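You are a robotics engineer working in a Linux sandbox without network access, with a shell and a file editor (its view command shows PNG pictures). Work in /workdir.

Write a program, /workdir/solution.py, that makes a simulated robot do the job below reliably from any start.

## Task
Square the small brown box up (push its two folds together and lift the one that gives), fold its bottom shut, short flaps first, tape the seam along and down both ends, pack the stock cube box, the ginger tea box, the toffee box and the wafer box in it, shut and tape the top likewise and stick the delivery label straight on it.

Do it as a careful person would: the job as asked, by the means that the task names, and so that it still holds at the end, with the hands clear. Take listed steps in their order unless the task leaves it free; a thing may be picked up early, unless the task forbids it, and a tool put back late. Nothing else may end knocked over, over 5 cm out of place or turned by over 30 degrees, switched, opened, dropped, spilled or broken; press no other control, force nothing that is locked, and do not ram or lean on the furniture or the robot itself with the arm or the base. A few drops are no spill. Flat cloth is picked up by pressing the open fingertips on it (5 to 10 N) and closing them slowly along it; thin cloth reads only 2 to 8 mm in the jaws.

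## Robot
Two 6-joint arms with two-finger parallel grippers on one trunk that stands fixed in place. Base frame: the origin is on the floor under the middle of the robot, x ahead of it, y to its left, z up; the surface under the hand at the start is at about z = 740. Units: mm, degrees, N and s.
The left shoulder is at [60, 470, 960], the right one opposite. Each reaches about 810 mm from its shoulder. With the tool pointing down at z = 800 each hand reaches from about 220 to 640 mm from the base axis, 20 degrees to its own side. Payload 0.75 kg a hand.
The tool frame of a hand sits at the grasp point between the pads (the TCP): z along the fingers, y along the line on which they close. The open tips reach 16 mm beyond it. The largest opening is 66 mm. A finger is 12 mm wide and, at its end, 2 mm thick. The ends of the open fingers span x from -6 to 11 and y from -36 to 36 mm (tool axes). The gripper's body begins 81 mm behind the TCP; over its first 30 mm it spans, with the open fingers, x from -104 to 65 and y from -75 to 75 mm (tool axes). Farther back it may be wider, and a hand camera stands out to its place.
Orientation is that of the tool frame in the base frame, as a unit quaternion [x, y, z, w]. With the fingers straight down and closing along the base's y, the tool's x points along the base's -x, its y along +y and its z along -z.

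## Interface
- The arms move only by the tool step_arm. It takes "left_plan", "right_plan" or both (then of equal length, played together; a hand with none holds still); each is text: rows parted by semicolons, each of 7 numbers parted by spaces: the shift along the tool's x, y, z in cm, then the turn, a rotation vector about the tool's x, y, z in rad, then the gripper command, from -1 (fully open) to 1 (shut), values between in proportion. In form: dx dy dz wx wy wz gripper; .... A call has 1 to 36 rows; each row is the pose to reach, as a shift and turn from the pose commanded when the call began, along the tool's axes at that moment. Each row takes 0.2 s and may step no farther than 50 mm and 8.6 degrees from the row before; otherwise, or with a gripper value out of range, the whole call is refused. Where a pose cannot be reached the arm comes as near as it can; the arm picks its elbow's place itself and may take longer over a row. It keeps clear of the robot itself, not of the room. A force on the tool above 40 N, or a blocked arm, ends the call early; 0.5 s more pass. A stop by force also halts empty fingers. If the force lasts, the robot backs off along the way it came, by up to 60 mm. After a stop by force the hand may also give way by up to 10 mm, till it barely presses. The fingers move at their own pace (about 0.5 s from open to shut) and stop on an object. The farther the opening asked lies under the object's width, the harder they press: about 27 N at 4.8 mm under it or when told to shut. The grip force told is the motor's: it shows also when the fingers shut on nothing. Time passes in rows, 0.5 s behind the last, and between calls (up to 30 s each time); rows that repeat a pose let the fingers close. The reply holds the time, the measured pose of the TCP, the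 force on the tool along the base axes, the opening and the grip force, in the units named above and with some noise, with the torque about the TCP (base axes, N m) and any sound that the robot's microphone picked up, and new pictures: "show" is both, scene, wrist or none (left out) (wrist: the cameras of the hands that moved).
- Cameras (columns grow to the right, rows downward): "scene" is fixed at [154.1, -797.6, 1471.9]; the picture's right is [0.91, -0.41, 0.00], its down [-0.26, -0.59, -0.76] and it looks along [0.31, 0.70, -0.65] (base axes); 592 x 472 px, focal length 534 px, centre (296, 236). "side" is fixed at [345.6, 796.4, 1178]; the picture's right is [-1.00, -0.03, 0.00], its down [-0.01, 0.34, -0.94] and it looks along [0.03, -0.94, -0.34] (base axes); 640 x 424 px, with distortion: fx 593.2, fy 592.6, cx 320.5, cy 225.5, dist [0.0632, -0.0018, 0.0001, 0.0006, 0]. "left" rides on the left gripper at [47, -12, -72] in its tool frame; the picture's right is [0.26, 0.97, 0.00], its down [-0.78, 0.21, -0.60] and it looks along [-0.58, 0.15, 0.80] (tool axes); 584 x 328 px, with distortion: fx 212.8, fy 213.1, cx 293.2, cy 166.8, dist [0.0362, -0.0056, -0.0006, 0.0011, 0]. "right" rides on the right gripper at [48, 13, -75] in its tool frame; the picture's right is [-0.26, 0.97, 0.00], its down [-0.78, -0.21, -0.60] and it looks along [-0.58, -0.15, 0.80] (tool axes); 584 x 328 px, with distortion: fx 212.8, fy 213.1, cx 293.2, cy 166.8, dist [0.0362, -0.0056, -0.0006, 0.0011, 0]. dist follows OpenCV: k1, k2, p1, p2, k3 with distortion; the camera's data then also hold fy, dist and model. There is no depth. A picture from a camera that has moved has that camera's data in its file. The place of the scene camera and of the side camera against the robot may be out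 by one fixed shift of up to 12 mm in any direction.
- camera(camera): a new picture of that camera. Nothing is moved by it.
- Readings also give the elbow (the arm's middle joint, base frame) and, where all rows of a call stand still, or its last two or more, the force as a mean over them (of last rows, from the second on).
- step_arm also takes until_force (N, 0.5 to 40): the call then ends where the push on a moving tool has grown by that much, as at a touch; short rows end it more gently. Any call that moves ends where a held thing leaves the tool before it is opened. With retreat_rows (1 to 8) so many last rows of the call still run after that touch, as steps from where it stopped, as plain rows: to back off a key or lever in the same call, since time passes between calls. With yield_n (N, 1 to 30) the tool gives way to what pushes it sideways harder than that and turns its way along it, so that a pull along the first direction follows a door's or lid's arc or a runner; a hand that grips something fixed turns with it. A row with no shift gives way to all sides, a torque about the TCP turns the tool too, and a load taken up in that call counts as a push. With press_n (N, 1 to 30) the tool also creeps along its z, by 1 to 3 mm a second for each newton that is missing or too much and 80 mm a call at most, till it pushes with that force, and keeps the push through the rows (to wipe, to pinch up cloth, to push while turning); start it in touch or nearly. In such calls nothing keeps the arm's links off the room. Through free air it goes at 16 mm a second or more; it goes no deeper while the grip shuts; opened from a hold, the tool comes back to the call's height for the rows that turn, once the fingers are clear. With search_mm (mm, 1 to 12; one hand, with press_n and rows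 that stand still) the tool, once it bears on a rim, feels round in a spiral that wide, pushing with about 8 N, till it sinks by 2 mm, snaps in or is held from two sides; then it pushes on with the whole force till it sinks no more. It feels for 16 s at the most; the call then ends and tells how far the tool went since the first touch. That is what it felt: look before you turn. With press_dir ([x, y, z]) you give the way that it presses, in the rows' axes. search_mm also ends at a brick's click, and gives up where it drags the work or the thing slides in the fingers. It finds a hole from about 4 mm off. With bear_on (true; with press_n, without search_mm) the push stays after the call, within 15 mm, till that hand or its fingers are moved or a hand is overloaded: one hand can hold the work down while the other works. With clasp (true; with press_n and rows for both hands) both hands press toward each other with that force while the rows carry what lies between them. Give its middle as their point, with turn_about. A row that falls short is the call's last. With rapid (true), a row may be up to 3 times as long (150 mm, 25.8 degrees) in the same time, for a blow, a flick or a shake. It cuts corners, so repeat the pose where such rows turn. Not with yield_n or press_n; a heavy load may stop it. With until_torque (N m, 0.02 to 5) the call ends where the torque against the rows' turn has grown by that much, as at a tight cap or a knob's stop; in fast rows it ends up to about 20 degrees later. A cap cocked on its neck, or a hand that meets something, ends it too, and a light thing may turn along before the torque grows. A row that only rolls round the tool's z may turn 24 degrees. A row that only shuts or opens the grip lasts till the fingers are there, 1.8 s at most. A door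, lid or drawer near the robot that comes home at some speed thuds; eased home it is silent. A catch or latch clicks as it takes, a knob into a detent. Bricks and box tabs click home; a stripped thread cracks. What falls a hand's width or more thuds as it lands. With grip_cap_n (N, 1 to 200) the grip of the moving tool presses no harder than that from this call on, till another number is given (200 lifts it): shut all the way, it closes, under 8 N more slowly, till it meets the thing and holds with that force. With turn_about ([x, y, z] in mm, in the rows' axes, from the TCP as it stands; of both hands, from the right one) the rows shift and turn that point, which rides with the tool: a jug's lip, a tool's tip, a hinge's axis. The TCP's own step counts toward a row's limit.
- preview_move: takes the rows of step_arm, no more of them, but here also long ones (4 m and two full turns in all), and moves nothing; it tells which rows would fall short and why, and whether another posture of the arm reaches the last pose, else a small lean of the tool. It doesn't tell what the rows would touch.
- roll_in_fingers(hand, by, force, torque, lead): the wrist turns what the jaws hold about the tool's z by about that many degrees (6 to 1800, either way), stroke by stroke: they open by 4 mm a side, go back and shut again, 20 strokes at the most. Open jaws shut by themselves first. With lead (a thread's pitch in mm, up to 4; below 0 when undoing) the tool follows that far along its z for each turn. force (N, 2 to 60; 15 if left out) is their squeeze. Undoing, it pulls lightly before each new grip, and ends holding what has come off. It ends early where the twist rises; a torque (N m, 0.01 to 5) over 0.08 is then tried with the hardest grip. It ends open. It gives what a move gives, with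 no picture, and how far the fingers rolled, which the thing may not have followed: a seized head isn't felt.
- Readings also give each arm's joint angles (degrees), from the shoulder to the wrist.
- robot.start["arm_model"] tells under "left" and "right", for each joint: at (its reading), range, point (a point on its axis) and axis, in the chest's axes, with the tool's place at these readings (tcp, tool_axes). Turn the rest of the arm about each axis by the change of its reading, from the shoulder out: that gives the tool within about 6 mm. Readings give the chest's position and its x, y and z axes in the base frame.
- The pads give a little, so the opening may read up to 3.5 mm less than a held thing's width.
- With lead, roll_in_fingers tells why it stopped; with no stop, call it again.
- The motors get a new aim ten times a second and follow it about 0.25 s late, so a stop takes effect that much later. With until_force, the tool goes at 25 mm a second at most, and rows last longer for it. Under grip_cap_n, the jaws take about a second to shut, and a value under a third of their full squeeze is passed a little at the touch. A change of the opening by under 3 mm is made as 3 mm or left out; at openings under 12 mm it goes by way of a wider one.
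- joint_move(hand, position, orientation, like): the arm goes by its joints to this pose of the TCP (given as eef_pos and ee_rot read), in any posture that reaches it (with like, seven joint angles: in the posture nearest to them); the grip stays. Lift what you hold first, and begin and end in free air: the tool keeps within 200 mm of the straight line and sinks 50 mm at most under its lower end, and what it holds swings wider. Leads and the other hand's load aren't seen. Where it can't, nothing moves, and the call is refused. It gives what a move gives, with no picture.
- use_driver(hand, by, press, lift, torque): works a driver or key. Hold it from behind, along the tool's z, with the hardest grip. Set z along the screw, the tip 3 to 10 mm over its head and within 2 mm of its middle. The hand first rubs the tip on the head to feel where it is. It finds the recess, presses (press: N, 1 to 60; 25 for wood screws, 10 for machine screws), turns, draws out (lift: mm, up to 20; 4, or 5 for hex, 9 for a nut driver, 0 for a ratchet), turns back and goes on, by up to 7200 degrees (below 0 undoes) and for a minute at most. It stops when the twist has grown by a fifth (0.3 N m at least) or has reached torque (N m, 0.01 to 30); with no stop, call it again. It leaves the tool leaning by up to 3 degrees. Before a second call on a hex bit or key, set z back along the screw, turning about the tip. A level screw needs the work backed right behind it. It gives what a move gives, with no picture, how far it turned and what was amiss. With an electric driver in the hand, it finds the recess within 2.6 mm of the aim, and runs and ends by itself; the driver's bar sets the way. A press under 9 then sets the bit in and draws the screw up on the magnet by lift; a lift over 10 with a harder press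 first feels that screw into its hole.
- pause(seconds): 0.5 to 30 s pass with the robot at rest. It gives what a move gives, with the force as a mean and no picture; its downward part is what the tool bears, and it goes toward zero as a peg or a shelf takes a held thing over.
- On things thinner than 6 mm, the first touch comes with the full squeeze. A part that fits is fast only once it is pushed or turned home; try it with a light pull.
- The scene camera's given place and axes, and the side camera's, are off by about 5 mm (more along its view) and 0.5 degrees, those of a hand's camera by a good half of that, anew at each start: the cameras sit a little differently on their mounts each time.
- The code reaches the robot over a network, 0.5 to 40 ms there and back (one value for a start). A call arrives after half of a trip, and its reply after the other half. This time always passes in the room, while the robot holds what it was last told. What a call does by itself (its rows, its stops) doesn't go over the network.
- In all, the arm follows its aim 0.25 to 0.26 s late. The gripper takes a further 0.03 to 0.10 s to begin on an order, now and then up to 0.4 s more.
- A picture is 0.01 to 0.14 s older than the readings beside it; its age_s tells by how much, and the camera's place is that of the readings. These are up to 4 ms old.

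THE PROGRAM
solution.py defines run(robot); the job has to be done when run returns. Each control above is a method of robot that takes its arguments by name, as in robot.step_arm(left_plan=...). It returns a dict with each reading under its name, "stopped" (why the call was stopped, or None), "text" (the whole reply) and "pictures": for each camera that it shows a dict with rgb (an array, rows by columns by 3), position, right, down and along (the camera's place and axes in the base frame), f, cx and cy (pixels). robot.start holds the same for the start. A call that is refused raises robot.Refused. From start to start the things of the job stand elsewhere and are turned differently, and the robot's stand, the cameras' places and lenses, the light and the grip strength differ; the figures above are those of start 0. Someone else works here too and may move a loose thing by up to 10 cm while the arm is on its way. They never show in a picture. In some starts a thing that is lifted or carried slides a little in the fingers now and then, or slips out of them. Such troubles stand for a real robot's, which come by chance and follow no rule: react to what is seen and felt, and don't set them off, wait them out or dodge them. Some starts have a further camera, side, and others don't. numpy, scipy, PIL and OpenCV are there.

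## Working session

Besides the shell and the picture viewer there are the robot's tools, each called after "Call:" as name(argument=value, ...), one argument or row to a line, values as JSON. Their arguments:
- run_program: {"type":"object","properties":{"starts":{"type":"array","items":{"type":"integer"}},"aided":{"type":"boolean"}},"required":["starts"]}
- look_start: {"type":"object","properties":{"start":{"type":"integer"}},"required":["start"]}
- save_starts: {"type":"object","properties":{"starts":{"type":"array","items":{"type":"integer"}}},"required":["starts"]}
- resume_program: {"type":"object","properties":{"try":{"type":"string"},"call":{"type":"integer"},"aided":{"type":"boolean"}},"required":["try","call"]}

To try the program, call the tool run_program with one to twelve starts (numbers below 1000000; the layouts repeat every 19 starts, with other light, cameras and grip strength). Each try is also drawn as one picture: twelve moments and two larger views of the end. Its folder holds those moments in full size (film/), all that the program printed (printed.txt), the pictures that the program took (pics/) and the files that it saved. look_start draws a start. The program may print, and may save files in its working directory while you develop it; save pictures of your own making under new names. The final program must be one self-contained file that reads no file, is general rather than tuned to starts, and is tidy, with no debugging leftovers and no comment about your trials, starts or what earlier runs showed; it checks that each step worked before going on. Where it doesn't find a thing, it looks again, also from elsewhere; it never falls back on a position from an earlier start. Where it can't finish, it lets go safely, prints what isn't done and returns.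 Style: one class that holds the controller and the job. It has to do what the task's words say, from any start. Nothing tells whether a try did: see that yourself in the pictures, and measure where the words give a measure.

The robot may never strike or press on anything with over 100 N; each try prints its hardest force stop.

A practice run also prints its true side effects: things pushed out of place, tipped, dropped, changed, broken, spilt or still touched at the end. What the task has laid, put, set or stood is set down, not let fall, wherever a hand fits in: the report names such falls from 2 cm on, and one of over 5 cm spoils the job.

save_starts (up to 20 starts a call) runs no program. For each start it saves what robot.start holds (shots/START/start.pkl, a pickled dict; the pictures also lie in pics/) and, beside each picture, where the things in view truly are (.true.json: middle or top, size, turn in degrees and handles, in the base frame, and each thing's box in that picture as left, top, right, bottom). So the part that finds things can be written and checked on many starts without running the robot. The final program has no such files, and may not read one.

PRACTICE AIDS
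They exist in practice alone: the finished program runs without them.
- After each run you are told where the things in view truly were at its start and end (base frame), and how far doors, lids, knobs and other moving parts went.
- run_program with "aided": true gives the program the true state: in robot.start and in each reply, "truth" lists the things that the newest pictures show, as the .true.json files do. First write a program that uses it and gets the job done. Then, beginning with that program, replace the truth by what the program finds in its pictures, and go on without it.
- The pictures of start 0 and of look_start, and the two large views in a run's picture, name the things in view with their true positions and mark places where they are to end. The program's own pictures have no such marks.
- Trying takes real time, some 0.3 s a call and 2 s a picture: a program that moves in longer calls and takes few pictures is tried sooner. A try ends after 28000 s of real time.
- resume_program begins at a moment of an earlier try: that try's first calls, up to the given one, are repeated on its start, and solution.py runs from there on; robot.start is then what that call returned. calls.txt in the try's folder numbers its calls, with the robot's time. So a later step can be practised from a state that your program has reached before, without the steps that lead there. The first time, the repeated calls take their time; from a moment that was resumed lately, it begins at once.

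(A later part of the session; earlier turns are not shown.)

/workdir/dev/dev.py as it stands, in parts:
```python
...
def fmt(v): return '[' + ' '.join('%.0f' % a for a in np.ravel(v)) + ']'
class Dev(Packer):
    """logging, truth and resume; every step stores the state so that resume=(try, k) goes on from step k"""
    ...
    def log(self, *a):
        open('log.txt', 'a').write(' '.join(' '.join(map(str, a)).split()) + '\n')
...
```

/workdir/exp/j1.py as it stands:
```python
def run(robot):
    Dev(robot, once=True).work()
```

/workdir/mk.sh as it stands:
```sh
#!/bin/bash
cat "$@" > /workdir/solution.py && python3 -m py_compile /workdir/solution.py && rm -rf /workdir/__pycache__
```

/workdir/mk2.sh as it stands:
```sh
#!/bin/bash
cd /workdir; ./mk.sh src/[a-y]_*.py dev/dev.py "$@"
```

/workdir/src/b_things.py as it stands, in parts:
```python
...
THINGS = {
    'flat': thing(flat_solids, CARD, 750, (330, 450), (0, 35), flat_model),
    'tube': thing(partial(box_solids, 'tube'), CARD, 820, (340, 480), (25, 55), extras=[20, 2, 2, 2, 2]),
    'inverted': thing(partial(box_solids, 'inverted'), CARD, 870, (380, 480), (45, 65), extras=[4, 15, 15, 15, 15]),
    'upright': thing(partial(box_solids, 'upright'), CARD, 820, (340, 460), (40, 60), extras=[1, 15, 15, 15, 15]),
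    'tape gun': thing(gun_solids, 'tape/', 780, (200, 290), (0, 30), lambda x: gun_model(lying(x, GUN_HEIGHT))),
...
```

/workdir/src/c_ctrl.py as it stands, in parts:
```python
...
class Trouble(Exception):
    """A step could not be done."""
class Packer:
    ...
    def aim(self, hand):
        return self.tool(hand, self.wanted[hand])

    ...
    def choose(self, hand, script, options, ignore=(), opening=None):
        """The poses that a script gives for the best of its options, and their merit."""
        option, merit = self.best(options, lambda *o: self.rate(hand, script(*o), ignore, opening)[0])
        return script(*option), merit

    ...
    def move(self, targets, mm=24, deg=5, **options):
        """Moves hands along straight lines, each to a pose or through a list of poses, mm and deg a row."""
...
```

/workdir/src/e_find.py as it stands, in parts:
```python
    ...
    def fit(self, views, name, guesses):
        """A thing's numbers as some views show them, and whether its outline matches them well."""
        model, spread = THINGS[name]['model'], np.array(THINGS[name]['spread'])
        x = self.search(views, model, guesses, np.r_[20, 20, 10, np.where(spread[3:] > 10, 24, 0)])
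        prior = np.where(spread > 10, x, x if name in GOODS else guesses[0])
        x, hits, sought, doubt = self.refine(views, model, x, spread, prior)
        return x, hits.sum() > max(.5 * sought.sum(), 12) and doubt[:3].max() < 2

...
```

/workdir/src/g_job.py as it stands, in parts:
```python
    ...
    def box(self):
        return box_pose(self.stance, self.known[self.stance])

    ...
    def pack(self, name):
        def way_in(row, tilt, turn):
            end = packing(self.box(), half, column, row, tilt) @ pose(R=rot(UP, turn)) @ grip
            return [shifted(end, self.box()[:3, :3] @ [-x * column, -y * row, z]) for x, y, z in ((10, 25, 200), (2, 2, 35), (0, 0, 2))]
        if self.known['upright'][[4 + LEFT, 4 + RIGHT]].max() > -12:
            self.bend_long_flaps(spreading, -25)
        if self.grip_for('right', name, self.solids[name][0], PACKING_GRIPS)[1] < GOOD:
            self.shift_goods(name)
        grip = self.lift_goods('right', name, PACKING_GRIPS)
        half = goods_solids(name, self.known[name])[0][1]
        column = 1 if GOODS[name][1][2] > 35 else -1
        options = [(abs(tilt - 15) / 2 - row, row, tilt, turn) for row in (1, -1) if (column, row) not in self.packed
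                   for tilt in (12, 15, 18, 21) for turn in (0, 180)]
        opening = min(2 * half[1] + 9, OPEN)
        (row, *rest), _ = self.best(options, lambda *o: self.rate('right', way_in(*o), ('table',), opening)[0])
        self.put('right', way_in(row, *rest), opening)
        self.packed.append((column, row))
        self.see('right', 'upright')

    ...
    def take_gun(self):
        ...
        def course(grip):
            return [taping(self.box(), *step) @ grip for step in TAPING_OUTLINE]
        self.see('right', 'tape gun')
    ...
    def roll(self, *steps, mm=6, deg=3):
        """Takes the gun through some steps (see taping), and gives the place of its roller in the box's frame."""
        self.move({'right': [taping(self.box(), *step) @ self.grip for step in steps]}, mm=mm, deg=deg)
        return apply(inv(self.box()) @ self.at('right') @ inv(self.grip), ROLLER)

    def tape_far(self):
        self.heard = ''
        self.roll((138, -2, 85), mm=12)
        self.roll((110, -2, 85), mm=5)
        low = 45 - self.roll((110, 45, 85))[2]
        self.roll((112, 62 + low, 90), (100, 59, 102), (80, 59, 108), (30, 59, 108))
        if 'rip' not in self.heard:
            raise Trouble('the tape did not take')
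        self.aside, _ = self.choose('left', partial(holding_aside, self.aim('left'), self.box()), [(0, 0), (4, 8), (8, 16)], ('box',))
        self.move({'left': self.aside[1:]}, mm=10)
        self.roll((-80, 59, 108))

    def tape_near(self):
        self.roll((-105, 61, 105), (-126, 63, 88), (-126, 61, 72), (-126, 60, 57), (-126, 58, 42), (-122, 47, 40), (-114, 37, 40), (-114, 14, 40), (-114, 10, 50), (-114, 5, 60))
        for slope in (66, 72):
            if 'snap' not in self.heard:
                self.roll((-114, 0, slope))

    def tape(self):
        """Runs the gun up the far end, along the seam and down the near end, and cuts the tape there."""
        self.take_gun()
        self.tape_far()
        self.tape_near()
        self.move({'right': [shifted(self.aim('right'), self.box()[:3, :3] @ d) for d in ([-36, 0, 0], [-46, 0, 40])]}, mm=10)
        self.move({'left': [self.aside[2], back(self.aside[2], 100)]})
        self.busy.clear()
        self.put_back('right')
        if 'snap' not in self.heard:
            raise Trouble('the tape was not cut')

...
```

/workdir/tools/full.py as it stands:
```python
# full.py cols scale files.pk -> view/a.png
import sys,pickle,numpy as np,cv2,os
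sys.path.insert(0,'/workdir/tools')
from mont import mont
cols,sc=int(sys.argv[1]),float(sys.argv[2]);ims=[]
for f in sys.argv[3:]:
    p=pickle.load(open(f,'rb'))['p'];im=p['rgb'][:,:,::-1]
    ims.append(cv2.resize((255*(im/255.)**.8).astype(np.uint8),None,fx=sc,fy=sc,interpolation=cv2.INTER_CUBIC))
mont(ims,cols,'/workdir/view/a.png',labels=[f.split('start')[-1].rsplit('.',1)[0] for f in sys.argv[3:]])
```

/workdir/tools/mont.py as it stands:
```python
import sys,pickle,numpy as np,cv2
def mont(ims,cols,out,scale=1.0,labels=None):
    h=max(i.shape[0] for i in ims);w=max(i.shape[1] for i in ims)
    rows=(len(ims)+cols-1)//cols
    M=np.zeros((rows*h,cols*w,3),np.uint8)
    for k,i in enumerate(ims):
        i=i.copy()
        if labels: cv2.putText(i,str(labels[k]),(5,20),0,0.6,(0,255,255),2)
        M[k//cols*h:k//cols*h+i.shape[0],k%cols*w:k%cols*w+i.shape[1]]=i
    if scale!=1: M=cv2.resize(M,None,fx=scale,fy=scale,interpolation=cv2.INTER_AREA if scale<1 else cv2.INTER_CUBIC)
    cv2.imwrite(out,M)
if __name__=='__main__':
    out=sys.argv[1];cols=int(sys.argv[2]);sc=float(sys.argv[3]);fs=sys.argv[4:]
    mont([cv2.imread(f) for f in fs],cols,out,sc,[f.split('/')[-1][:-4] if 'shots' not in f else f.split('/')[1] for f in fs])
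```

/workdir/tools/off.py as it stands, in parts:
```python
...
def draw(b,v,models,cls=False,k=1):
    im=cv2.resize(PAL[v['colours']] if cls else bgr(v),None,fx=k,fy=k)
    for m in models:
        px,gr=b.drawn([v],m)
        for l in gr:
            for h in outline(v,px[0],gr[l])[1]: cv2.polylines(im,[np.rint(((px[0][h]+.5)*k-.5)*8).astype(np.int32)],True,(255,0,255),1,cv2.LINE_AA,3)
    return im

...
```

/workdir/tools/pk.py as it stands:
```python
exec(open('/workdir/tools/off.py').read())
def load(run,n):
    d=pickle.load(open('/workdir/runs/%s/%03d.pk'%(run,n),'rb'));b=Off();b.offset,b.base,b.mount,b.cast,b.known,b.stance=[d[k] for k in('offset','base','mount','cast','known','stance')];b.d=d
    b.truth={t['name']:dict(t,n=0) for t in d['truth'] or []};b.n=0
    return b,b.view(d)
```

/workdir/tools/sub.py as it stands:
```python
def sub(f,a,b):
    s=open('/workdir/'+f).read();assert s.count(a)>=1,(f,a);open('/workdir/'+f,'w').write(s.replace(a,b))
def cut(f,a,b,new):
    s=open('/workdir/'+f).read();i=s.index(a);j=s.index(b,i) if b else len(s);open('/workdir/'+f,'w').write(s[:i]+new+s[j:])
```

Call:
resume_program(
  try="048_start1",
  call=126,
  aided=true,
)

```text
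start 1: the program ran to its end; ended at 454 s after 44 calls; force stops 0; side effects: none; picture: runs/049_start1/film.png
truly, at the start (base frame, mm): stock cube box middle [301.0, 81.0, 755.0], turned 11.0 degrees; small brown box inside top [327.0, -147.0, 818.0], turned -64.0 degrees; ginger tea box middle [289.0, 215.0, 760.0], turned 27.0 degrees; toffee box middle [429.0, 60.0, 756.0], turned 164.0 degrees; wafer box middle [425.0, 203.0, 759.0], turned 168.0 degrees; delivery label middle [573.0, 167.0, 815.0], turned -78.0 degrees; small brown box left wall middle [352.0, -96.0, 748.0], turned to 2.0 degrees (shut 90.0, open 0.0); small brown box back wall middle [432.0, -263.0, 751.0], turned to 178.0 degrees (shut 90.0, open 0.0); small brown box front bottom flap middle [288.0, -166.0, 742.0], turned to 0.0 degrees (shut 90.0, open 0.0); small brown box front top flap middle [448.0, -90.0, 742.0], turned to 0.0 degrees (shut 90.0, open 0.0); small brown box left bottom flap middle [276.0, -133.0, 748.0], turned to 0.0 degrees (shut 90.0, open 0.0); small brown box left top flap middle [429.0, -60.0, 748.0], turned to 0.0 degrees (shut 90.0, open 0.0); small brown box back bottom flap middle [352.0, -302.0, 751.0], turned to 0.0 degrees (shut 90.0, open 0.0); small brown box back top flap middle [513.0, -225.0, 751.0], turned to 0.0 degrees (shut 90.0, open 0.0); small brown box right wall middle [448.0, -295.0, 744.0], turned to 2.0 degrees (shut 90.0, open 0.0); small brown box right bottom flap middle [371.0, -332.0, 744.0], turned to -0.0 degrees (shut 90.0, open 0.0)
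truly, at the end (base frame, mm): small brown box middle [386.0, -57.0, 866.0], turned 173.0 degrees; stock cube box middle [300.0, 83.0, 755.0], turned 11.0 degrees; small brown box inside top [376.0, -134.0, 911.0], turned 173.0 degrees; ginger tea box middle [289.0, 215.0, 760.0], turned 27.0 degrees; toffee box middle [429.0, 62.0, 756.0], turned 164.0 degrees; wafer box middle [425.0, 203.0, 759.0], turned 168.0 degrees; delivery label middle [573.0, 167.0, 815.0], turned -78.0 degrees; small brown box front bottom flap middle [381.0, -95.0, 917.0], turned to 90.3 degrees (shut 90.0, open 0.0); small brown box right bottom flap middle [303.0, -124.0, 913.0], turned to 90.0 degrees (shut 90.0, open 0.0); small brown box right wall middle [265.0, -120.0, 866.0], turned to 89.8 degrees (shut 90.0, open 0.0); small brown box left bottom flap middle [449.0, -143.0, 913.0], turned to 90.0 degrees (shut 90.0, open 0.0); small brown box back bottom flap middle [370.0, -172.0, 917.0], turned to 90.2 degrees (shut 90.0, open 0.0); small brown box left wall middle [487.0, -148.0, 866.0], turned to 89.8 degrees (shut 90.0, open 0.0); small brown box right top flap middle [265.0, -119.0, 782.0], turned to 0.0 degrees (shut 90.0, open 0.0); small brown box front top flap middle [385.0, -58.0, 778.0], turned to 0.9 degrees (shut 90.0, open 0.0); small brown box back wall middle [366.0, -210.0, 866.0], turned to 90.2 degrees (shut 90.0, open 0.0)
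truly, parts that move: small brown box left wall turns from 90 (shut) to 0 (open) degrees: 2 at the start, 2 to 89.8 on the way, 89.8 at the end; small brown box back wall turns from 90 (shut) to 0 (open) degrees: 178 at the start, 90.2 to 178 on the way, 90.2 at the end; small brown box front bottom flap turns from 90 (shut) to 0 (open) degrees: 0 at the start, -0.8 to 90.3 on the way, 90.3 at the end; small brown box front top flap turns from 90 (shut) to 0 (open) degrees: 0 at the start, -0.7 to 5.6 on the way, 0.9 at the end; small brown box left bottom flap turns from 90 (shut) to 0 (open) degrees: 0 at the start, 0 to 128.9 on the way, 90 at the end; small brown box left top flap turns from 90 (shut) to 0 (open) degrees: 0 at the start, 0 to 0 on the way, 0 at the end; small brown box back bottom flap turns from 90 (shut) to 0 (open) degrees: 0 at the start, -1.5 to 90.3 on the way, 90.2 at the end; small brown box back top flap turns from 90 (shut) to 0 (open) degrees: 0 at the start, -0.5 to 3.3 on the way, 2 at the end
```

```bash
cd /workdir && ./lt 049_start1 127 160 'travel|put'; grep -E "^hue|^\(" runs/049_start1/log.txt; python3 tools/full.py 1 1.3 $(ls runs/049_start1/1*.pk | tail -1)
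```

```text
127 F[3 1 -3] w21.8 phi 87 t88 [130 1 -10] fk [136 -2 -10]
128 F[10 1 -5] w22.4 phi 81 t89 [124 -2 -10] fk [122 -5 -8]
129 F[5 0 -7] w22.1 phi 81 t88 [123 0 34] fk [121 -5 36]
130 F[-2 -2 -4] w22.4 phi 83 t89 [123 2 46] fk [121 -3 48] < rip
131 F[-4 -2 -4] w22.4 phi 86 t89 [119 2 58] fk [116 -3 59]
132 F[-5 -1 -4] w22.1 phi 90 t90 [110 4 64] fk [112 -1 67] < rip
133 F[-4 -1 0] w21.8 phi 93 t90 [108 5 65] fk [111 0 67]
134 F[-4 -1 1] w21.8 phi 99 t90 [99 7 65] fk [102 2 67]
135 F[-5 0 2] w21.8 phi 103 t90 [91 6 66] fk [97 3 65]
136 F[1 0 3] w21.8 phi 110 t90 [74 5 65] fk [78 3 66] < rip
137 F[7 0 1] w21.8 phi 110 t90 [60 5 65] fk [65 2 64]
138 F[7 0 2] w21.8 phi 111 t90 [48 7 66] fk [54 4 64] < rip
139 F[6 2 0] w21.8 phi 111 t90 [37 5 66] fk [44 3 66]
140 F[6 2 1] w21.8 phi 111 t90 [25 8 66] fk [32 4 65] < rip
141 F[7 2 2] w21.8 phi 110 t90 [24 5 65] fk [29 3 65]
142 move:847 L [427 -75 932] F[1 0 13] red t [493 -145 1053] y177 t88 < rip
143 F[6 1 1] w21.8 phi 111 t88 [3 4 67] fk [9 5 66] < rip
144 F[6 1 1] w21.8 phi 110 t88 [-13 2 66] fk [-8 3 66] < rip
145 F[5 2 1] w21.8 phi 111 t88 [-32 2 66] fk [-26 2 65] < rip
146 F[5 1 1] w21.8 phi 110 t88 [-49 1 66] fk [-43 3 65] < rip
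147 F[4 1 2] w21.8 phi 111 t88 [-65 2 66] fk [-60 3 66] < rip
148 F[6 1 1] w21.8 phi 111 t88 [-83 3 67] fk [-77 4 65] < rip
149 F[5 1 1] w21.8 phi 111 t89 [-89 3 67] fk [-82 4 65]
150 F[2 4 -4] w21.8 phi 61 t87 [-135 -4 49] fk [-128 0 53] < rip
151 F[1 0 -1] w21.8 phi 45 t88 [-137 -4 44] fk [-129 0 52]
MARK corner call 151
152 F[-1 0 -2] w21.8 phi 42 t87 [-131 -3 36] fk [-125 1 43]
153 F[-5 0 -1] w22.4 phi 45 t88 [-128 -6 20] fk [-117 1 31]
154 F[-3 1 0] w22.4 phi 46 t88 [-127 -5 4] fk [-116 2 15]
155 F[-3 3 -7] w22.4 phi 48 t88 [-129 -6 -6] fk [-115 1 5] < snap
156 F[-4 2 -6] w22.4 phi 54 t88 [-131 -5 -7] fk [-117 1 4]
157 F[-6 1 -5] w22.4 phi 60 t88 [-138 -4 -5] fk [-121 3 4]
158 F[-7 3 -4] w22.4 phi 64 t88 [-141 -1 -4] fk [-125 5 5]
159 tape:1493 F[0 1 -7] w22.4 red t [183 -100 1043] y-16 t87
160 tape:1494 L [438 10 1008] F[6 -4 0]
hue -1 [-0 1 0 0 -1 -0 1 -2 -1 -1 0 -0 0 0 -1 -1 -1]
hue -1 [59 54 50 43 39 39 42 49 58 62 69]
(np.int64(9), np.float64(1.0))
```

View /workdir/view/a.png

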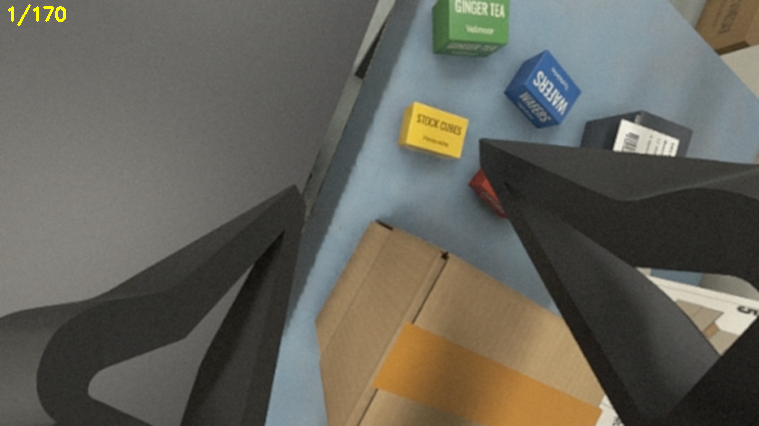

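```bash
cd /workdir && cat > exp/t3.py <<'EOF'
def run(robot):
    b = Dev(robot, resume=('049_start1', 'corner'))
    def cut(): b.roll((-110, 8, 42), (-112, 5, 58)); b.roll((-150, 5, 58), (-150, 45, 40), mm=12)
    b.log('A low angle after gap'); b.roll((-126, 58, 26), (-120, 52, 26), (-104, 46, 26)); b.roll((-104, 8, 26)); cut()
    b.log('B fresh 40'); b.roll((-130, 48, 40), (-106, 48, 40)); b.roll((-106, 8, 40)); cut()
    b.log('C fresh 26'); b.roll((-130, 48, 26), (-104, 48, 26)); b.roll((-104, 8, 26)); cut()
    b.log('D fresh 26 light'); b.roll((-130, 48, 26), (-113, 48, 26)); b.roll((-113, 8, 26)); cut()
    b.log('E round'); b.roll((-150, 90, 50), (-80, 90, 70), mm=12); b.roll((-80, 62, 70), (-105, 62, 65)); b.roll((-116, 62, 50), (-118, 58, 40)); b.roll((-114, 50, 35), (-106, 42, 35)); b.roll((-106, 8, 35)); cut()
EOF
./mk2.sh exp/t3.py
```

```text
(no output)
```

Call:
resume_program(
  try="049_start1",
  call=151,
  aided=true,
)

```text
start 1: the program ran to its end; ended at 469 s after 23 calls; force stops 0; side effects: order carton front bottom is still touched; order gun is still touched; picture: runs/050_start1/film.png
truly, at the start (base frame, mm): stock cube box middle [301.0, 81.0, 755.0], turned 11.0 degrees; small brown box inside top [327.0, -147.0, 818.0], turned -64.0 degrees; ginger tea box middle [289.0, 215.0, 760.0], turned 27.0 degrees; toffee box middle [429.0, 60.0, 756.0], turned 164.0 degrees; wafer box middle [425.0, 203.0, 759.0], turned 168.0 degrees; delivery label middle [573.0, 167.0, 815.0], turned -78.0 degrees; small brown box left wall middle [352.0, -96.0, 748.0], turned to 2.0 degrees (shut 90.0, open 0.0); small brown box back wall middle [432.0, -263.0, 751.0], turned to 178.0 degrees (shut 90.0, open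 0.0); small brown box front bottom flap middle [288.0, -166.0, 742.0], turned to 0.0 degrees (shut 90.0, open 0.0); small brown box front top flap middle [448.0, -90.0, 742.0], turned to 0.0 degrees (shut 90.0, open 0.0); small brown box left bottom flap middle [276.0, -133.0, 748.0], turned to 0.0 degrees (shut 90.0, open 0.0); small brown box left top flap middle [429.0, -60.0, 748.0], turned to 0.0 degrees (shut 90.0, open 0.0); small brown box back bottom flap middle [352.0, -302.0, 751.0], turned to 0.0 degrees (shut 90.0, open 0.0); small brown box back top flap middle [513.0, -225.0, 751.0], turned to 0.0 degrees (shut 90.0, open 0.0); small brown box right wall middle [448.0, -295.0, 744.0], turned to 2.0 degrees (shut 90.0, open 0.0); small brown box right bottom flap middle [371.0, -332.0, 744.0], turned to -0.0 degrees (shut 90.0, open 0.0)
truly, at the end (base frame, mm): small brown box middle [386.0, -59.0, 866.0], turned 173.0 degrees; stock cube box middle [300.0, 83.0, 755.0], turned 11.0 degrees; small brown box inside top [377.0, -135.0, 911.0], turned 173.0 degrees; ginger tea box middle [289.0, 215.0, 760.0], turned 27.0 degrees; wafer box middle [425.0, 203.0, 759.0], turned 168.0 degrees; delivery label middle [573.0, 167.0, 815.0], turned -78.0 degrees; small brown box front bottom flap middle [382.0, -97.0, 917.0], turned to 90.3 degrees (shut 90.0, open 0.0); red tape gun middle [148.0, -97.0, 1028.0], turned -15.0 degrees; small brown box left bottom flap middle [450.0, -144.0, 913.0], turned to 90.0 degrees (shut 90.0, open 0.0); small brown box back bottom flap middle [373.0, -174.0, 917.0], turned to 90.1 degrees (shut 90.0, open 0.0); small brown box left wall middle [488.0, -148.0, 866.0], turned to 89.8 degrees (shut 90.0, open 0.0);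 small brown box right bottom flap middle [304.0, -127.0, 913.0], turned to 90.0 degrees (shut 90.0, open 0.0); small brown box back wall middle [368.0, -212.0, 866.0], turned to 90.2 degrees (shut 90.0, open 0.0); small brown box right wall middle [266.0, -123.0, 866.0], turned to 89.8 degrees (shut 90.0, open 0.0); small brown box left top flap middle [488.0, -148.0, 782.0], turned to 0.0 degrees (shut 90.0, open 0.0); small brown box back top flap middle [368.0, -211.0, 778.0], turned to 1.6 degrees (shut 90.0, open 0.0)
truly, parts that move: small brown box left wall turns from 90 (shut) to 0 (open) degrees: 2 at the start, 2 to 89.8 on the way, 89.8 at the end; small brown box back wall turns from 90 (shut) to 0 (open) degrees: 178 at the start, 90.2 to 178 on the way, 90.2 at the end; small brown box front bottom flap turns from 90 (shut) to 0 (open) degrees: 0 at the start, 0 to 90.3 on the way, 90.3 at the end; small brown box front top flap turns from 90 (shut) to 0 (open) degrees: 0 at the start, 0 to 0 on the way, 0 at the end; small brown box left bottom flap turns from 90 (shut) to 0 (open) degrees: 0 at the start, 0 to 90 on the way, 90 at the end; small brown box left top flap turns from 90 (shut) to 0 (open) degrees: 0 at the start, 0 to 0 on the way, 0 at the end; small brown box back bottom flap turns from 90 (shut) to 0 (open) degrees: 0 at the start, 0 to 90.3 on the way, 90.1 at the end; small brown box back top flap turns from 90 (shut) to 0 (open) degrees: 0 at the start, 0 to 3.2 on the way, 1.6 at the end
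```

```bash
cd /workdir && ./lt 050_start1 127 190 'travel|put'
```

```text
152 F[-5 1 -2] w22.6 phi 33 t88 [-127 -7 20] fk [-113 3 37] < rip
153 F[-3 1 -1] w22.9 phi 33 t88 [-128 -10 -18] fk [-112 1 0] < rip
154 F[-4 1 -5] w22.9 phi 65 t87 [-143 -8 -5] fk [-123 3 2]
155 F[0 -3 -4] w22.9 phi 46 t87 [-171 -13 24] fk [-153 -1 38]
156 F[0 6 -5] w22.9 phi 46 t87 [-127 -13 28] fk [-109 -1 41]
157 F[0 0 -1] w22.9 phi 46 t87 [-128 -13 -11] fk [-109 0 3]
158 F[-5 1 -4] w22.9 phi 65 t87 [-144 -7 -6] fk [-123 4 3]
159 F[1 -3 -4] w22.9 phi 46 t87 [-171 -13 24] fk [-152 -1 38]
160 F[-3 4 -6] w22.9 phi 33 t88 [-127 -11 21] fk [-111 0 38]
161 F[-4 1 -1] w22.9 phi 33 t88 [-127 -11 -17] fk [-112 1 0]
162 F[-5 1 -6] w22.9 phi 65 t87 [-143 -9 -5] fk [-122 4 3]
163 F[1 -4 -3] w22.9 phi 46 t87 [-171 -13 24] fk [-152 0 38]
164 F[-1 5 -6] w22.9 phi 33 t88 [-131 -12 22] fk [-115 0 41]
165 F[0 1 -1] w22.9 phi 33 t88 [-130 -13 -17] fk [-114 -1 2]
166 F[-5 2 -5] w22.9 phi 65 t87 [-144 -10 -6] fk [-123 2 2]
167 F[1 -4 -4] w22.9 phi 46 t87 [-171 -13 24] fk [-153 -1 38]
168 F[-3 -2 -4] w22.9 phi 76 t85 [-104 -11 80] fk [-83 0 83]
169 F[2 2 2] w21.8 phi 65 t87 [-110 -6 65] fk [-103 4 68] < snap, rip
170 F[1 0 -2] w21.8 phi 42 t86 [-129 -12 46] fk [-121 0 52]
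171 F[-4 0 0] w22.1 phi 40 t87 [-128 -11 23] fk [-117 2 33]
172 F[-3 0 -2] w22.4 phi 41 t87 [-128 -12 -12] fk [-114 1 -1]
173 F[-6 2 -4] w22.4 btf 2 phi 63 t87 [-138 -9 -3] fk [-125 4 2] < snap
174 F[1 -5 -3] w22.4 phi 44 t87 [-166 -13 28] fk [-153 -1 38]
```

```bash
cd /workdir && cat > exp/t3.py <<'EOF'
def run(robot):
    b = Dev(robot, resume=('049_start1', 'corner'))
    for phi, x in ((26, -114), (40, -100), (26, -120), (33, -110), (20, -108), (36, -96)):
        b.log('TRY', phi, x); b.heard = ''
        b.roll((-132, 58, phi), (x - 4, 56, phi), (x, 52, phi), (x, 20, phi))
        b.roll((-112, 12, 44), (-114, 4, 56), (-150, 0, 56), (-150, 45, 40), mm=8)
        if 'snap' not in b.heard: b.roll((-150, 120, 60), (-100, 160, 60), (-150, 120, 60), (-150, 50, 40), mm=15)
EOF
./mk2.sh exp/t3.py
```

```text
(no output)
```

Call:
resume_program(
  try="049_start1",
  call=151,
  aided=true,
)

```text
start 1: the program crashed; ended at 431 s after 6 calls; force stops 0; side effects: order carton front bottom is still touched; order gun is still touched; picture: runs/051_start1/film.png
truly, at the start (base frame, mm): stock cube box middle [301.0, 81.0, 755.0], turned 11.0 degrees; small brown box inside top [327.0, -147.0, 818.0], turned -64.0 degrees; ginger tea box middle [289.0, 215.0, 760.0], turned 27.0 degrees; toffee box middle [429.0, 60.0, 756.0], turned 164.0 degrees; wafer box middle [425.0, 203.0, 759.0], turned 168.0 degrees; delivery label middle [573.0, 167.0, 815.0], turned -78.0 degrees; small brown box left wall middle [352.0, -96.0, 748.0], turned to 2.0 degrees (shut 90.0, open 0.0); small brown box back wall middle [432.0, -263.0, 751.0], turned to 178.0 degrees (shut 90.0, open 0.0); small brown box front bottom flap middle [288.0, -166.0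, 742.0], turned to 0.0 degrees (shut 90.0, open 0.0); small brown box front top flap middle [448.0, -90.0, 742.0], turned to 0.0 degrees (shut 90.0, open 0.0); small brown box left bottom flap middle [276.0, -133.0, 748.0], turned to 0.0 degrees (shut 90.0, open 0.0); small brown box left top flap middle [429.0, -60.0, 748.0], turned to 0.0 degrees (shut 90.0, open 0.0); small brown box back bottom flap middle [352.0, -302.0, 751.0], turned to 0.0 degrees (shut 90.0, open 0.0); small brown box back top flap middle [513.0, -225.0, 751.0], turned to 0.0 degrees (shut 90.0, open 0.0); small brown box right wall middle [448.0, -295.0, 744.0], turned to 2.0 degrees (shut 90.0, open 0.0); small brown box right bottom flap middle [371.0, -332.0, 744.0], turned to -0.0 degrees (shut 90.0, open 0.0)
truly, at the end (base frame, mm): small brown box middle [386.0, -58.0, 866.0], turned 173.0 degrees; stock cube box middle [300.0, 83.0, 755.0], turned 11.0 degrees; small brown box inside top [376.0, -134.0, 911.0], turned 173.0 degrees; ginger tea box middle [289.0, 215.0, 760.0], turned 27.0 degrees; wafer box middle [425.0, 203.0, 759.0], turned 168.0 degrees; delivery label middle [573.0, 167.0, 815.0], turned -78.0 degrees; small brown box front bottom flap middle [381.0, -95.0, 917.0], turned to 90.3 degrees (shut 90.0, open 0.0); red tape gun middle [147.0, -98.0, 1027.0], turned -18.0 degrees; small brown box left bottom flap middle [449.0, -143.0, 913.0], turned to 90.0 degrees (shut 90.0, open 0.0); small brown box back bottom flap middle [371.0, -172.0, 917.0], turned to 90.2 degrees (shut 90.0, open 0.0); small brown box left wall middle [487.0, -148.0, 866.0], turned to 89.8 degrees (shut 90.0, open 0.0); small brown box right bottom flap middle [303.0, -125.0, 913.0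], turned to 90.0 degrees (shut 90.0, open 0.0); small brown box back wall middle [366.0, -210.0, 866.0], turned to 90.2 degrees (shut 90.0, open 0.0); small brown box right wall middle [265.0, -120.0, 866.0], turned to 89.8 degrees (shut 90.0, open 0.0); small brown box left top flap middle [487.0, -148.0, 782.0], turned to 0.0 degrees (shut 90.0, open 0.0); small brown box back top flap middle [366.0, -209.0, 778.0], turned to 2.2 degrees (shut 90.0, open 0.0)
truly, parts that move: small brown box left wall turns from 90 (shut) to 0 (open) degrees: 2 at the start, 2 to 89.8 on the way, 89.8 at the end; small brown box back wall turns from 90 (shut) to 0 (open) degrees: 178 at the start, 90.2 to 178 on the way, 90.2 at the end; small brown box front bottom flap turns from 90 (shut) to 0 (open) degrees: 0 at the start, 0 to 90.3 on the way, 90.3 at the end; small brown box front top flap turns from 90 (shut) to 0 (open) degrees: 0 at the start, 0 to 0 on the way, 0 at the end; small brown box left bottom flap turns from 90 (shut) to 0 (open) degrees: 0 at the start, 0 to 90 on the way, 90 at the end; small brown box left top flap turns from 90 (shut) to 0 (open) degrees: 0 at the start, 0 to 0 on the way, 0 at the end; small brown box back bottom flap turns from 90 (shut) to 0 (open) degrees: 0 at the start, 0 to 90.3 on the way, 90.2 at the end; small brown box back top flap turns from 90 (shut) to 0 (open) degrees: 0 at the start, 0 to 2.7 on the way, 2.2 at the end
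Traceback (most recent call last):
  File "solution.py", line 1738, in run
    if 'snap' not in b.heard: b.roll((-150, 120, 60), (-100, 160, 60), (-150, 120, 60), (-150, 50, 40), mm=15)
                              ~~~~~~^^^^^^^^^^^^^^^^^^^^^^^^^^^^^^^^^^^^^^^^^^^^^^^^^^^^^^^^^^^^^^^^^^^^^^^^^^
  File "solution.py", line 1467, in roll
    self.move({'right': [taping(self.box(), *step) @ self.grip for step in steps]}, mm=mm, deg=deg)
    ~~~~~~~~~^^^^^^^^^^^^^^^^^^^^^^^^^^^^^^^^^^^^^^^^^^^^^^^^^^^^^^^^^^^^^^^^^^^^^^^^^^^^^^^^^^^^^^
  File "solution.py", line 842, in move
    raise Trouble('a move is out of reach')
<run_path>.Trouble: a move is out of reach
```

```bash
cd /workdir && ./lt 051_start1 127 190 'travel|put'
```

```text
152 F[-3 0 -1] w22.1 phi 30 t88 [-129 -5 2] fk [-121 1 13] < rip
153 F[0 -4 -4] w22.1 phi 43 t87 [-161 -8 28] fk [-152 -1 38] < snap
154 F[-9 1 13] w22.9 phi 46 t90 [-129 -8 21] fk [-110 13 36] < rip, snap
155 F[1 -4 -3] w22.6 phi 46 t86 [-171 -18 26] fk [-153 -1 38]
156 F[0 0 -2] w22.6 phi 31 t88 [-134 -19 0] fk [-120 -1 14]
157 F[1 -4 -4] w22.6 phi 45 t87 [-170 -18 26] fk [-153 -1 38]
```

```bash
cd /workdir
python3 - <<'EOF'
exec(open('/workdir/tools/sub.py').read())
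cut('src/g_job.py','    def tape_far(self):','    def tape(self):','''    def tape_far(self):
        self.heard = ''
        self.roll((138, -2, 88), mm=12)
        self.roll((110, -2, 88), mm=5)
        low = 45 - self.roll((110, 45, 88))[2]
        self.roll((112, 62 + low, 94), (100, 59, 100), (54, 59, 102))
        if 'rip' not in self.heard:
            raise Trouble('the tape did not take')
        self.aside, _ = self.choose('left', partial(holding_aside, self.aim('left'), self.box()), [(0, 0), (4, 8), (8, 16)], ('box',))
        self.move({'left': self.aside[1:]}, mm=10)
        self.roll((-90, 59, 102))

    def tape_near(self):
        self.roll((-108, 61, 98), *[(-127, 63, slope) for slope in (84, 70, 56, 42, 28)])
        self.roll((-114, 56, 28), (-114, 18, 28))
        self.roll((-113, 12, 44), (-114, 5, 56))

''')
cut('src/c_ctrl.py','TAPING_OUTLINE','PACKING_GRIPS','''TAPING_OUTLINE = ((160, 60, 88), (126, -2, 88), (126, 66, 94), (100, 62, 100), (-100, 62, 102), (-127, 63, 84), (-127, 63, 56),
                  (-127, 63, 28), (-122, 14, 28), (-122, 8, 44), (-150, 0, 56))
''')
EOF
./mk2.sh exp/j1.py; python3 tools/dry4.py 0 1 4 10 2>&1 | tail -30; sed -n 50,80p tools/dry4.py
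```

```text
0 t1011 n321 p55 cpu11 | 
1 t945 n305 p53 cpu10 | 
4 t1021 n321 p55 cpu10 | 
10 t959 n304 p53 cpu9 | r waf[-24, -9, 1]
        Packer.shift_goods(s,name,*a);a and s.out.append('%s->%s'%(name[:3],fmt(s.known[name][:2])))
    def take(s,h,name,*a):
        o=Packer.take(s,h,name,*a)
        if (o[0]!=19 if len(o)==2 else o[1] or abs(o[0])>24):s.out.append('%s %s%s'%(h[0],name[:3],o))
        return o
    def choose_places(s):
        p=Packer.choose_places(s)
        if np.abs(s.bench-BENCH).max():s.out.append('bench '+fmt(s.bench))
        if np.abs(p-s.known['flat']).max():s.out.append('drag '+fmt(p-s.known['flat']))
        return p
if os.path.exists('/workdir/tools/dry_more.py'):exec(open('/workdir/tools/dry_more.py').read())
def one(st):
    b=Dry(st);t0=time.process_time()
    for k,(what,step) in enumerate(b.steps()):
        try: step()
        except Trouble as e:
            b.out.append('ERR %s: %s %s'%(what,e,['%s:%d'%(f.name,f.lineno) for f in traceback.extract_tb(sys.exc_info()[2])][1:4]));break
    return '%d t%d n%d p%d cpu%d | '%(st,b.reading['clock'],b.n,b.pics,time.process_time()-t0)+'; '.join(dict.fromkeys(b.out))
if __name__=='__main__':
    import multiprocessing as mp
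    with mp.Pool(os.cpu_count()) as P:
        for r in P.imap(one,[int(a) for a in sys.argv[1:]] or range(19)):print(r,flush=True)
```

```bash
cd /workdir && ./lg 046_start1 159 164; cat > /tmp/a.py <<'EOF'
exec(open('/workdir/tools/pk.py').read())
ims=[]
for run,n in (('046_start1',163),('046_start4',168),('046_start4',163),('046_start4',101)):
    b,v=load(run,n);name=b.stance;x0=b.known[name];x,s=b.fit([v],name,[x0]);print(fmt(x0),fmt(x),s)
    ims.append(draw(b,v,[THINGS[name]['model'](x)])[:230,130:470])
mont([cv2.resize(i,None,fx=1.6,fy=1.6) for i in ims],2,'/workdir/view/a.png')
EOF
python3 /tmp/a.py
```

```text
161 bend_long_flaps:1349 | L [382 -132 977] e[2 1 -1] F[-4 6 -1] w65.8 | R [373 -329 976] e[-1 0 -3] F[0 0 -3] w65.8 | btf -25 ftf -21 | small [380 -152 792] y-1 t90
fit 163 bend_long_flaps/see/fit:1035 [ 377.5 -230.5 -1.7 -0.2 1.2 -40. -1.7 35. ] hits [105] of [125] doubt 0.4
SAW upright [378 -231 -2 0 1 -40 -2 35] error [-1 -2 -1]
[377 -231 -2 -0 4 -25 -2 -25] [377 -230 -2 -0 1 -4 18 -29] True
[375 -233 -1 -0 0 -25 4 -25] [375 -229 -0 -1 -0 -37 25 23] True
[370 -235 0 0 0 0 0 0] [375 -233 -1 -0 0 3 4 24] True
[380 -150 -8 3 85 43 85 -2] [368 -146 -8 3 86 43 69 -2] True
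```

View /workdir/view/a.png

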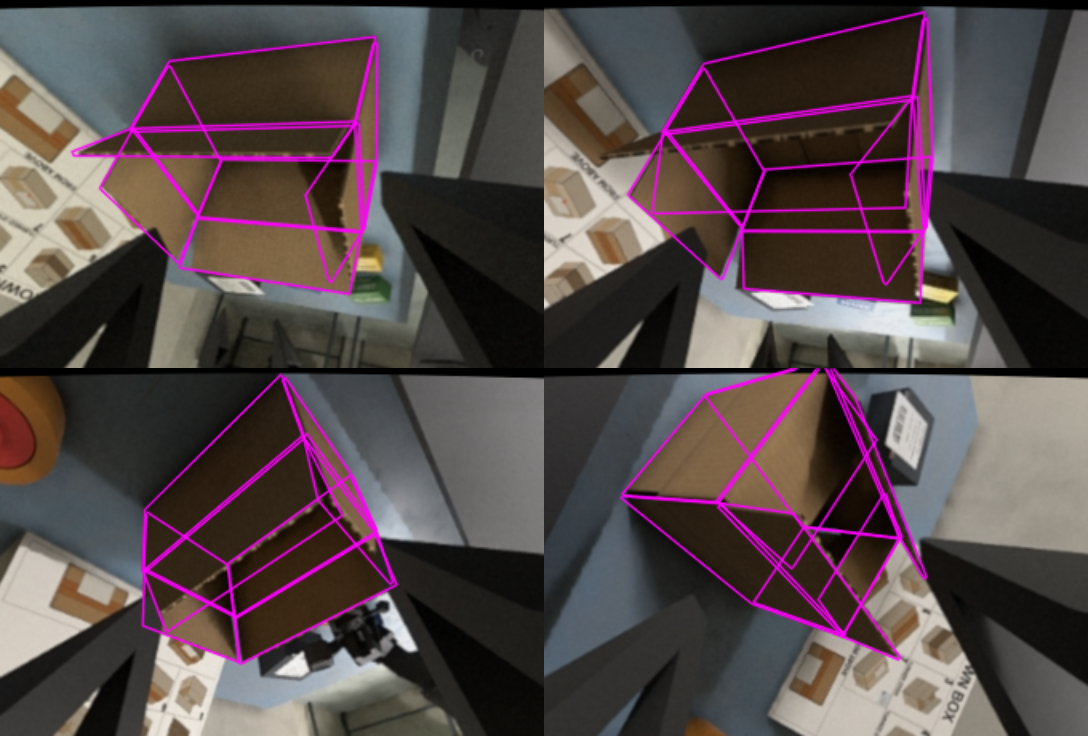

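```bash
cd /workdir && for s in 1 4 10; do ./lg 046_start$s 55 67 'travel|fit|camera' | sed -E 's/square:[0-9]+ \| //' | cut -c1-170; echo; done
```

```text
58 move:1290 | L [340 1 753] e[-3 0 1] F[-4 8 6] | R [472 -346 764] e[0 -3 2] F[0 -2 6] w65.8
59 move:1291 | R [464 -324 765] e[3 -5 2] F[6 -3 0] | toffe [429 62 756] y164 t0
60 move:1292 | R [459 -319 835] e[6 -18 -1] F[4 -12 -1] | lw 5
61 move:1293 | R [435 -263 893] e[4 -8 3] F[2 -5 2] | lw 60
62 move:1294 | L [363 -42 766] e[-4 6 -13] F[-1 6 -3] | R [428 -240 920] e[4 -2 14] F[-1 -3 11] w65.8 | lw 93
63 move:1295 | R [428 -240 919] e[4 0 18] F[-2 -4 26] w65.8
64 move:1296 | L [314 64 871] e[-1 3 -6] F[2 -4 -2] | lw 85 | stock [300 83 755] y11 t0
65 move:1297 | R [438 -271 924] e[-1 -1 -3] F[0 0 -3] | lw 80
66 move:1297 | R [446 -286 971] e[0 0 -4] F[0 0 -2] | lw 77

57 move:1290 | L [374 -25 755] e[-1 1 3] F[-4 6 7] | R [384 -392 763] e[-1 -1 0] F[-1 0 5] | small [401 -155 746] y-88 t2
58 move:1291 | R [386 -368 763] e[2 -4 0] F[-2 -4 6] w65.5 | small [405 -142 746] y-88 t2
59 move:1292 | R [384 -359 833] e[1 -14 -3] F[1 -12 -2] | lw 11 | small [404 -142 758] y-89 t6
60 move:1293 | R [383 -299 889] e[2 -5 -1] F[0 -4 -1] | lw 59 | small [405 -143 746] y-88 t2
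61 move:1294 | L [379 -67 759] e[2 12 -19] F[0 7 -4] | R [386 -279 914] e[6 -3 8] F[-2 -6 14] | lw 87 | small [411 -185 750] y-88 t4
62 move:1295 | R [386 -278 914] e[6 0 12] F[1 -4 27]
63 move:1296 | L [373 41 874] e[1 1 -3] F[4 -5 -2] | lw 82 | small [410 -185 742] y-88 t0
64 move:1297 | R [381 -309 923] e[-1 1 -3] F[0 0 -2] | lw 78 | small [408 -219 742] y-88 t0
65 move:1297 | R [382 -328 972] e[-1 0 -2] F[0 0 -2] | lw 76
SAW tube [415 -233 2 13 1 1 1 -1] error [6 3 0]
MARK 2 call 67

57 move:1290 | L [341 -23 753] e[-1 0 2] F[-5 8 7] | R [481 -365 765] e[0 -1 3] F[0 -1 6] | small [375 -154 746] y-73 t2
58 move:1291 | R [476 -343 765] e[3 -5 2] F[6 -2 0] | small [369 -141 746] y-72 t2
59 move:1292 | R [473 -337 834] e[6 -18 -2] F[4 -10 -1] | small [368 -140 766] y-72 t9
60 move:1293 | R [457 -279 890] e[4 -9 0] F[0 -6 2] | lw 58 | small [370 -142 747] y-72 t2
61 move:1294 | L [354 -66 761] e[-4 9 -18] F[-1 5 -3] | R [454 -256 917] e[6 -2 12] F[-2 -5 13] | lw 88 | small [386 -184 751] y-70 t5
62 move:1295 | R [454 -256 918] e[6 -1 16] F[2 -2 20]
63 move:1296 | L [323 40 873] e[-1 0 -4] F[3 -3 -2] | lw 81 | small [385 -181 742] y-70 t0
64 move:1297 | R [455 -286 921] e[-2 1 -5] F[0 0 -2] | small [403 -212 742] y-73 t0
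65 move:1297 | R [462 -303 969] e[-1 0 -5] F[0 0 -3] | lw 78
SAW tube [406 -221 18 14 1 0 2 0] error [-1 5 1]
MARK 2 call 67
```

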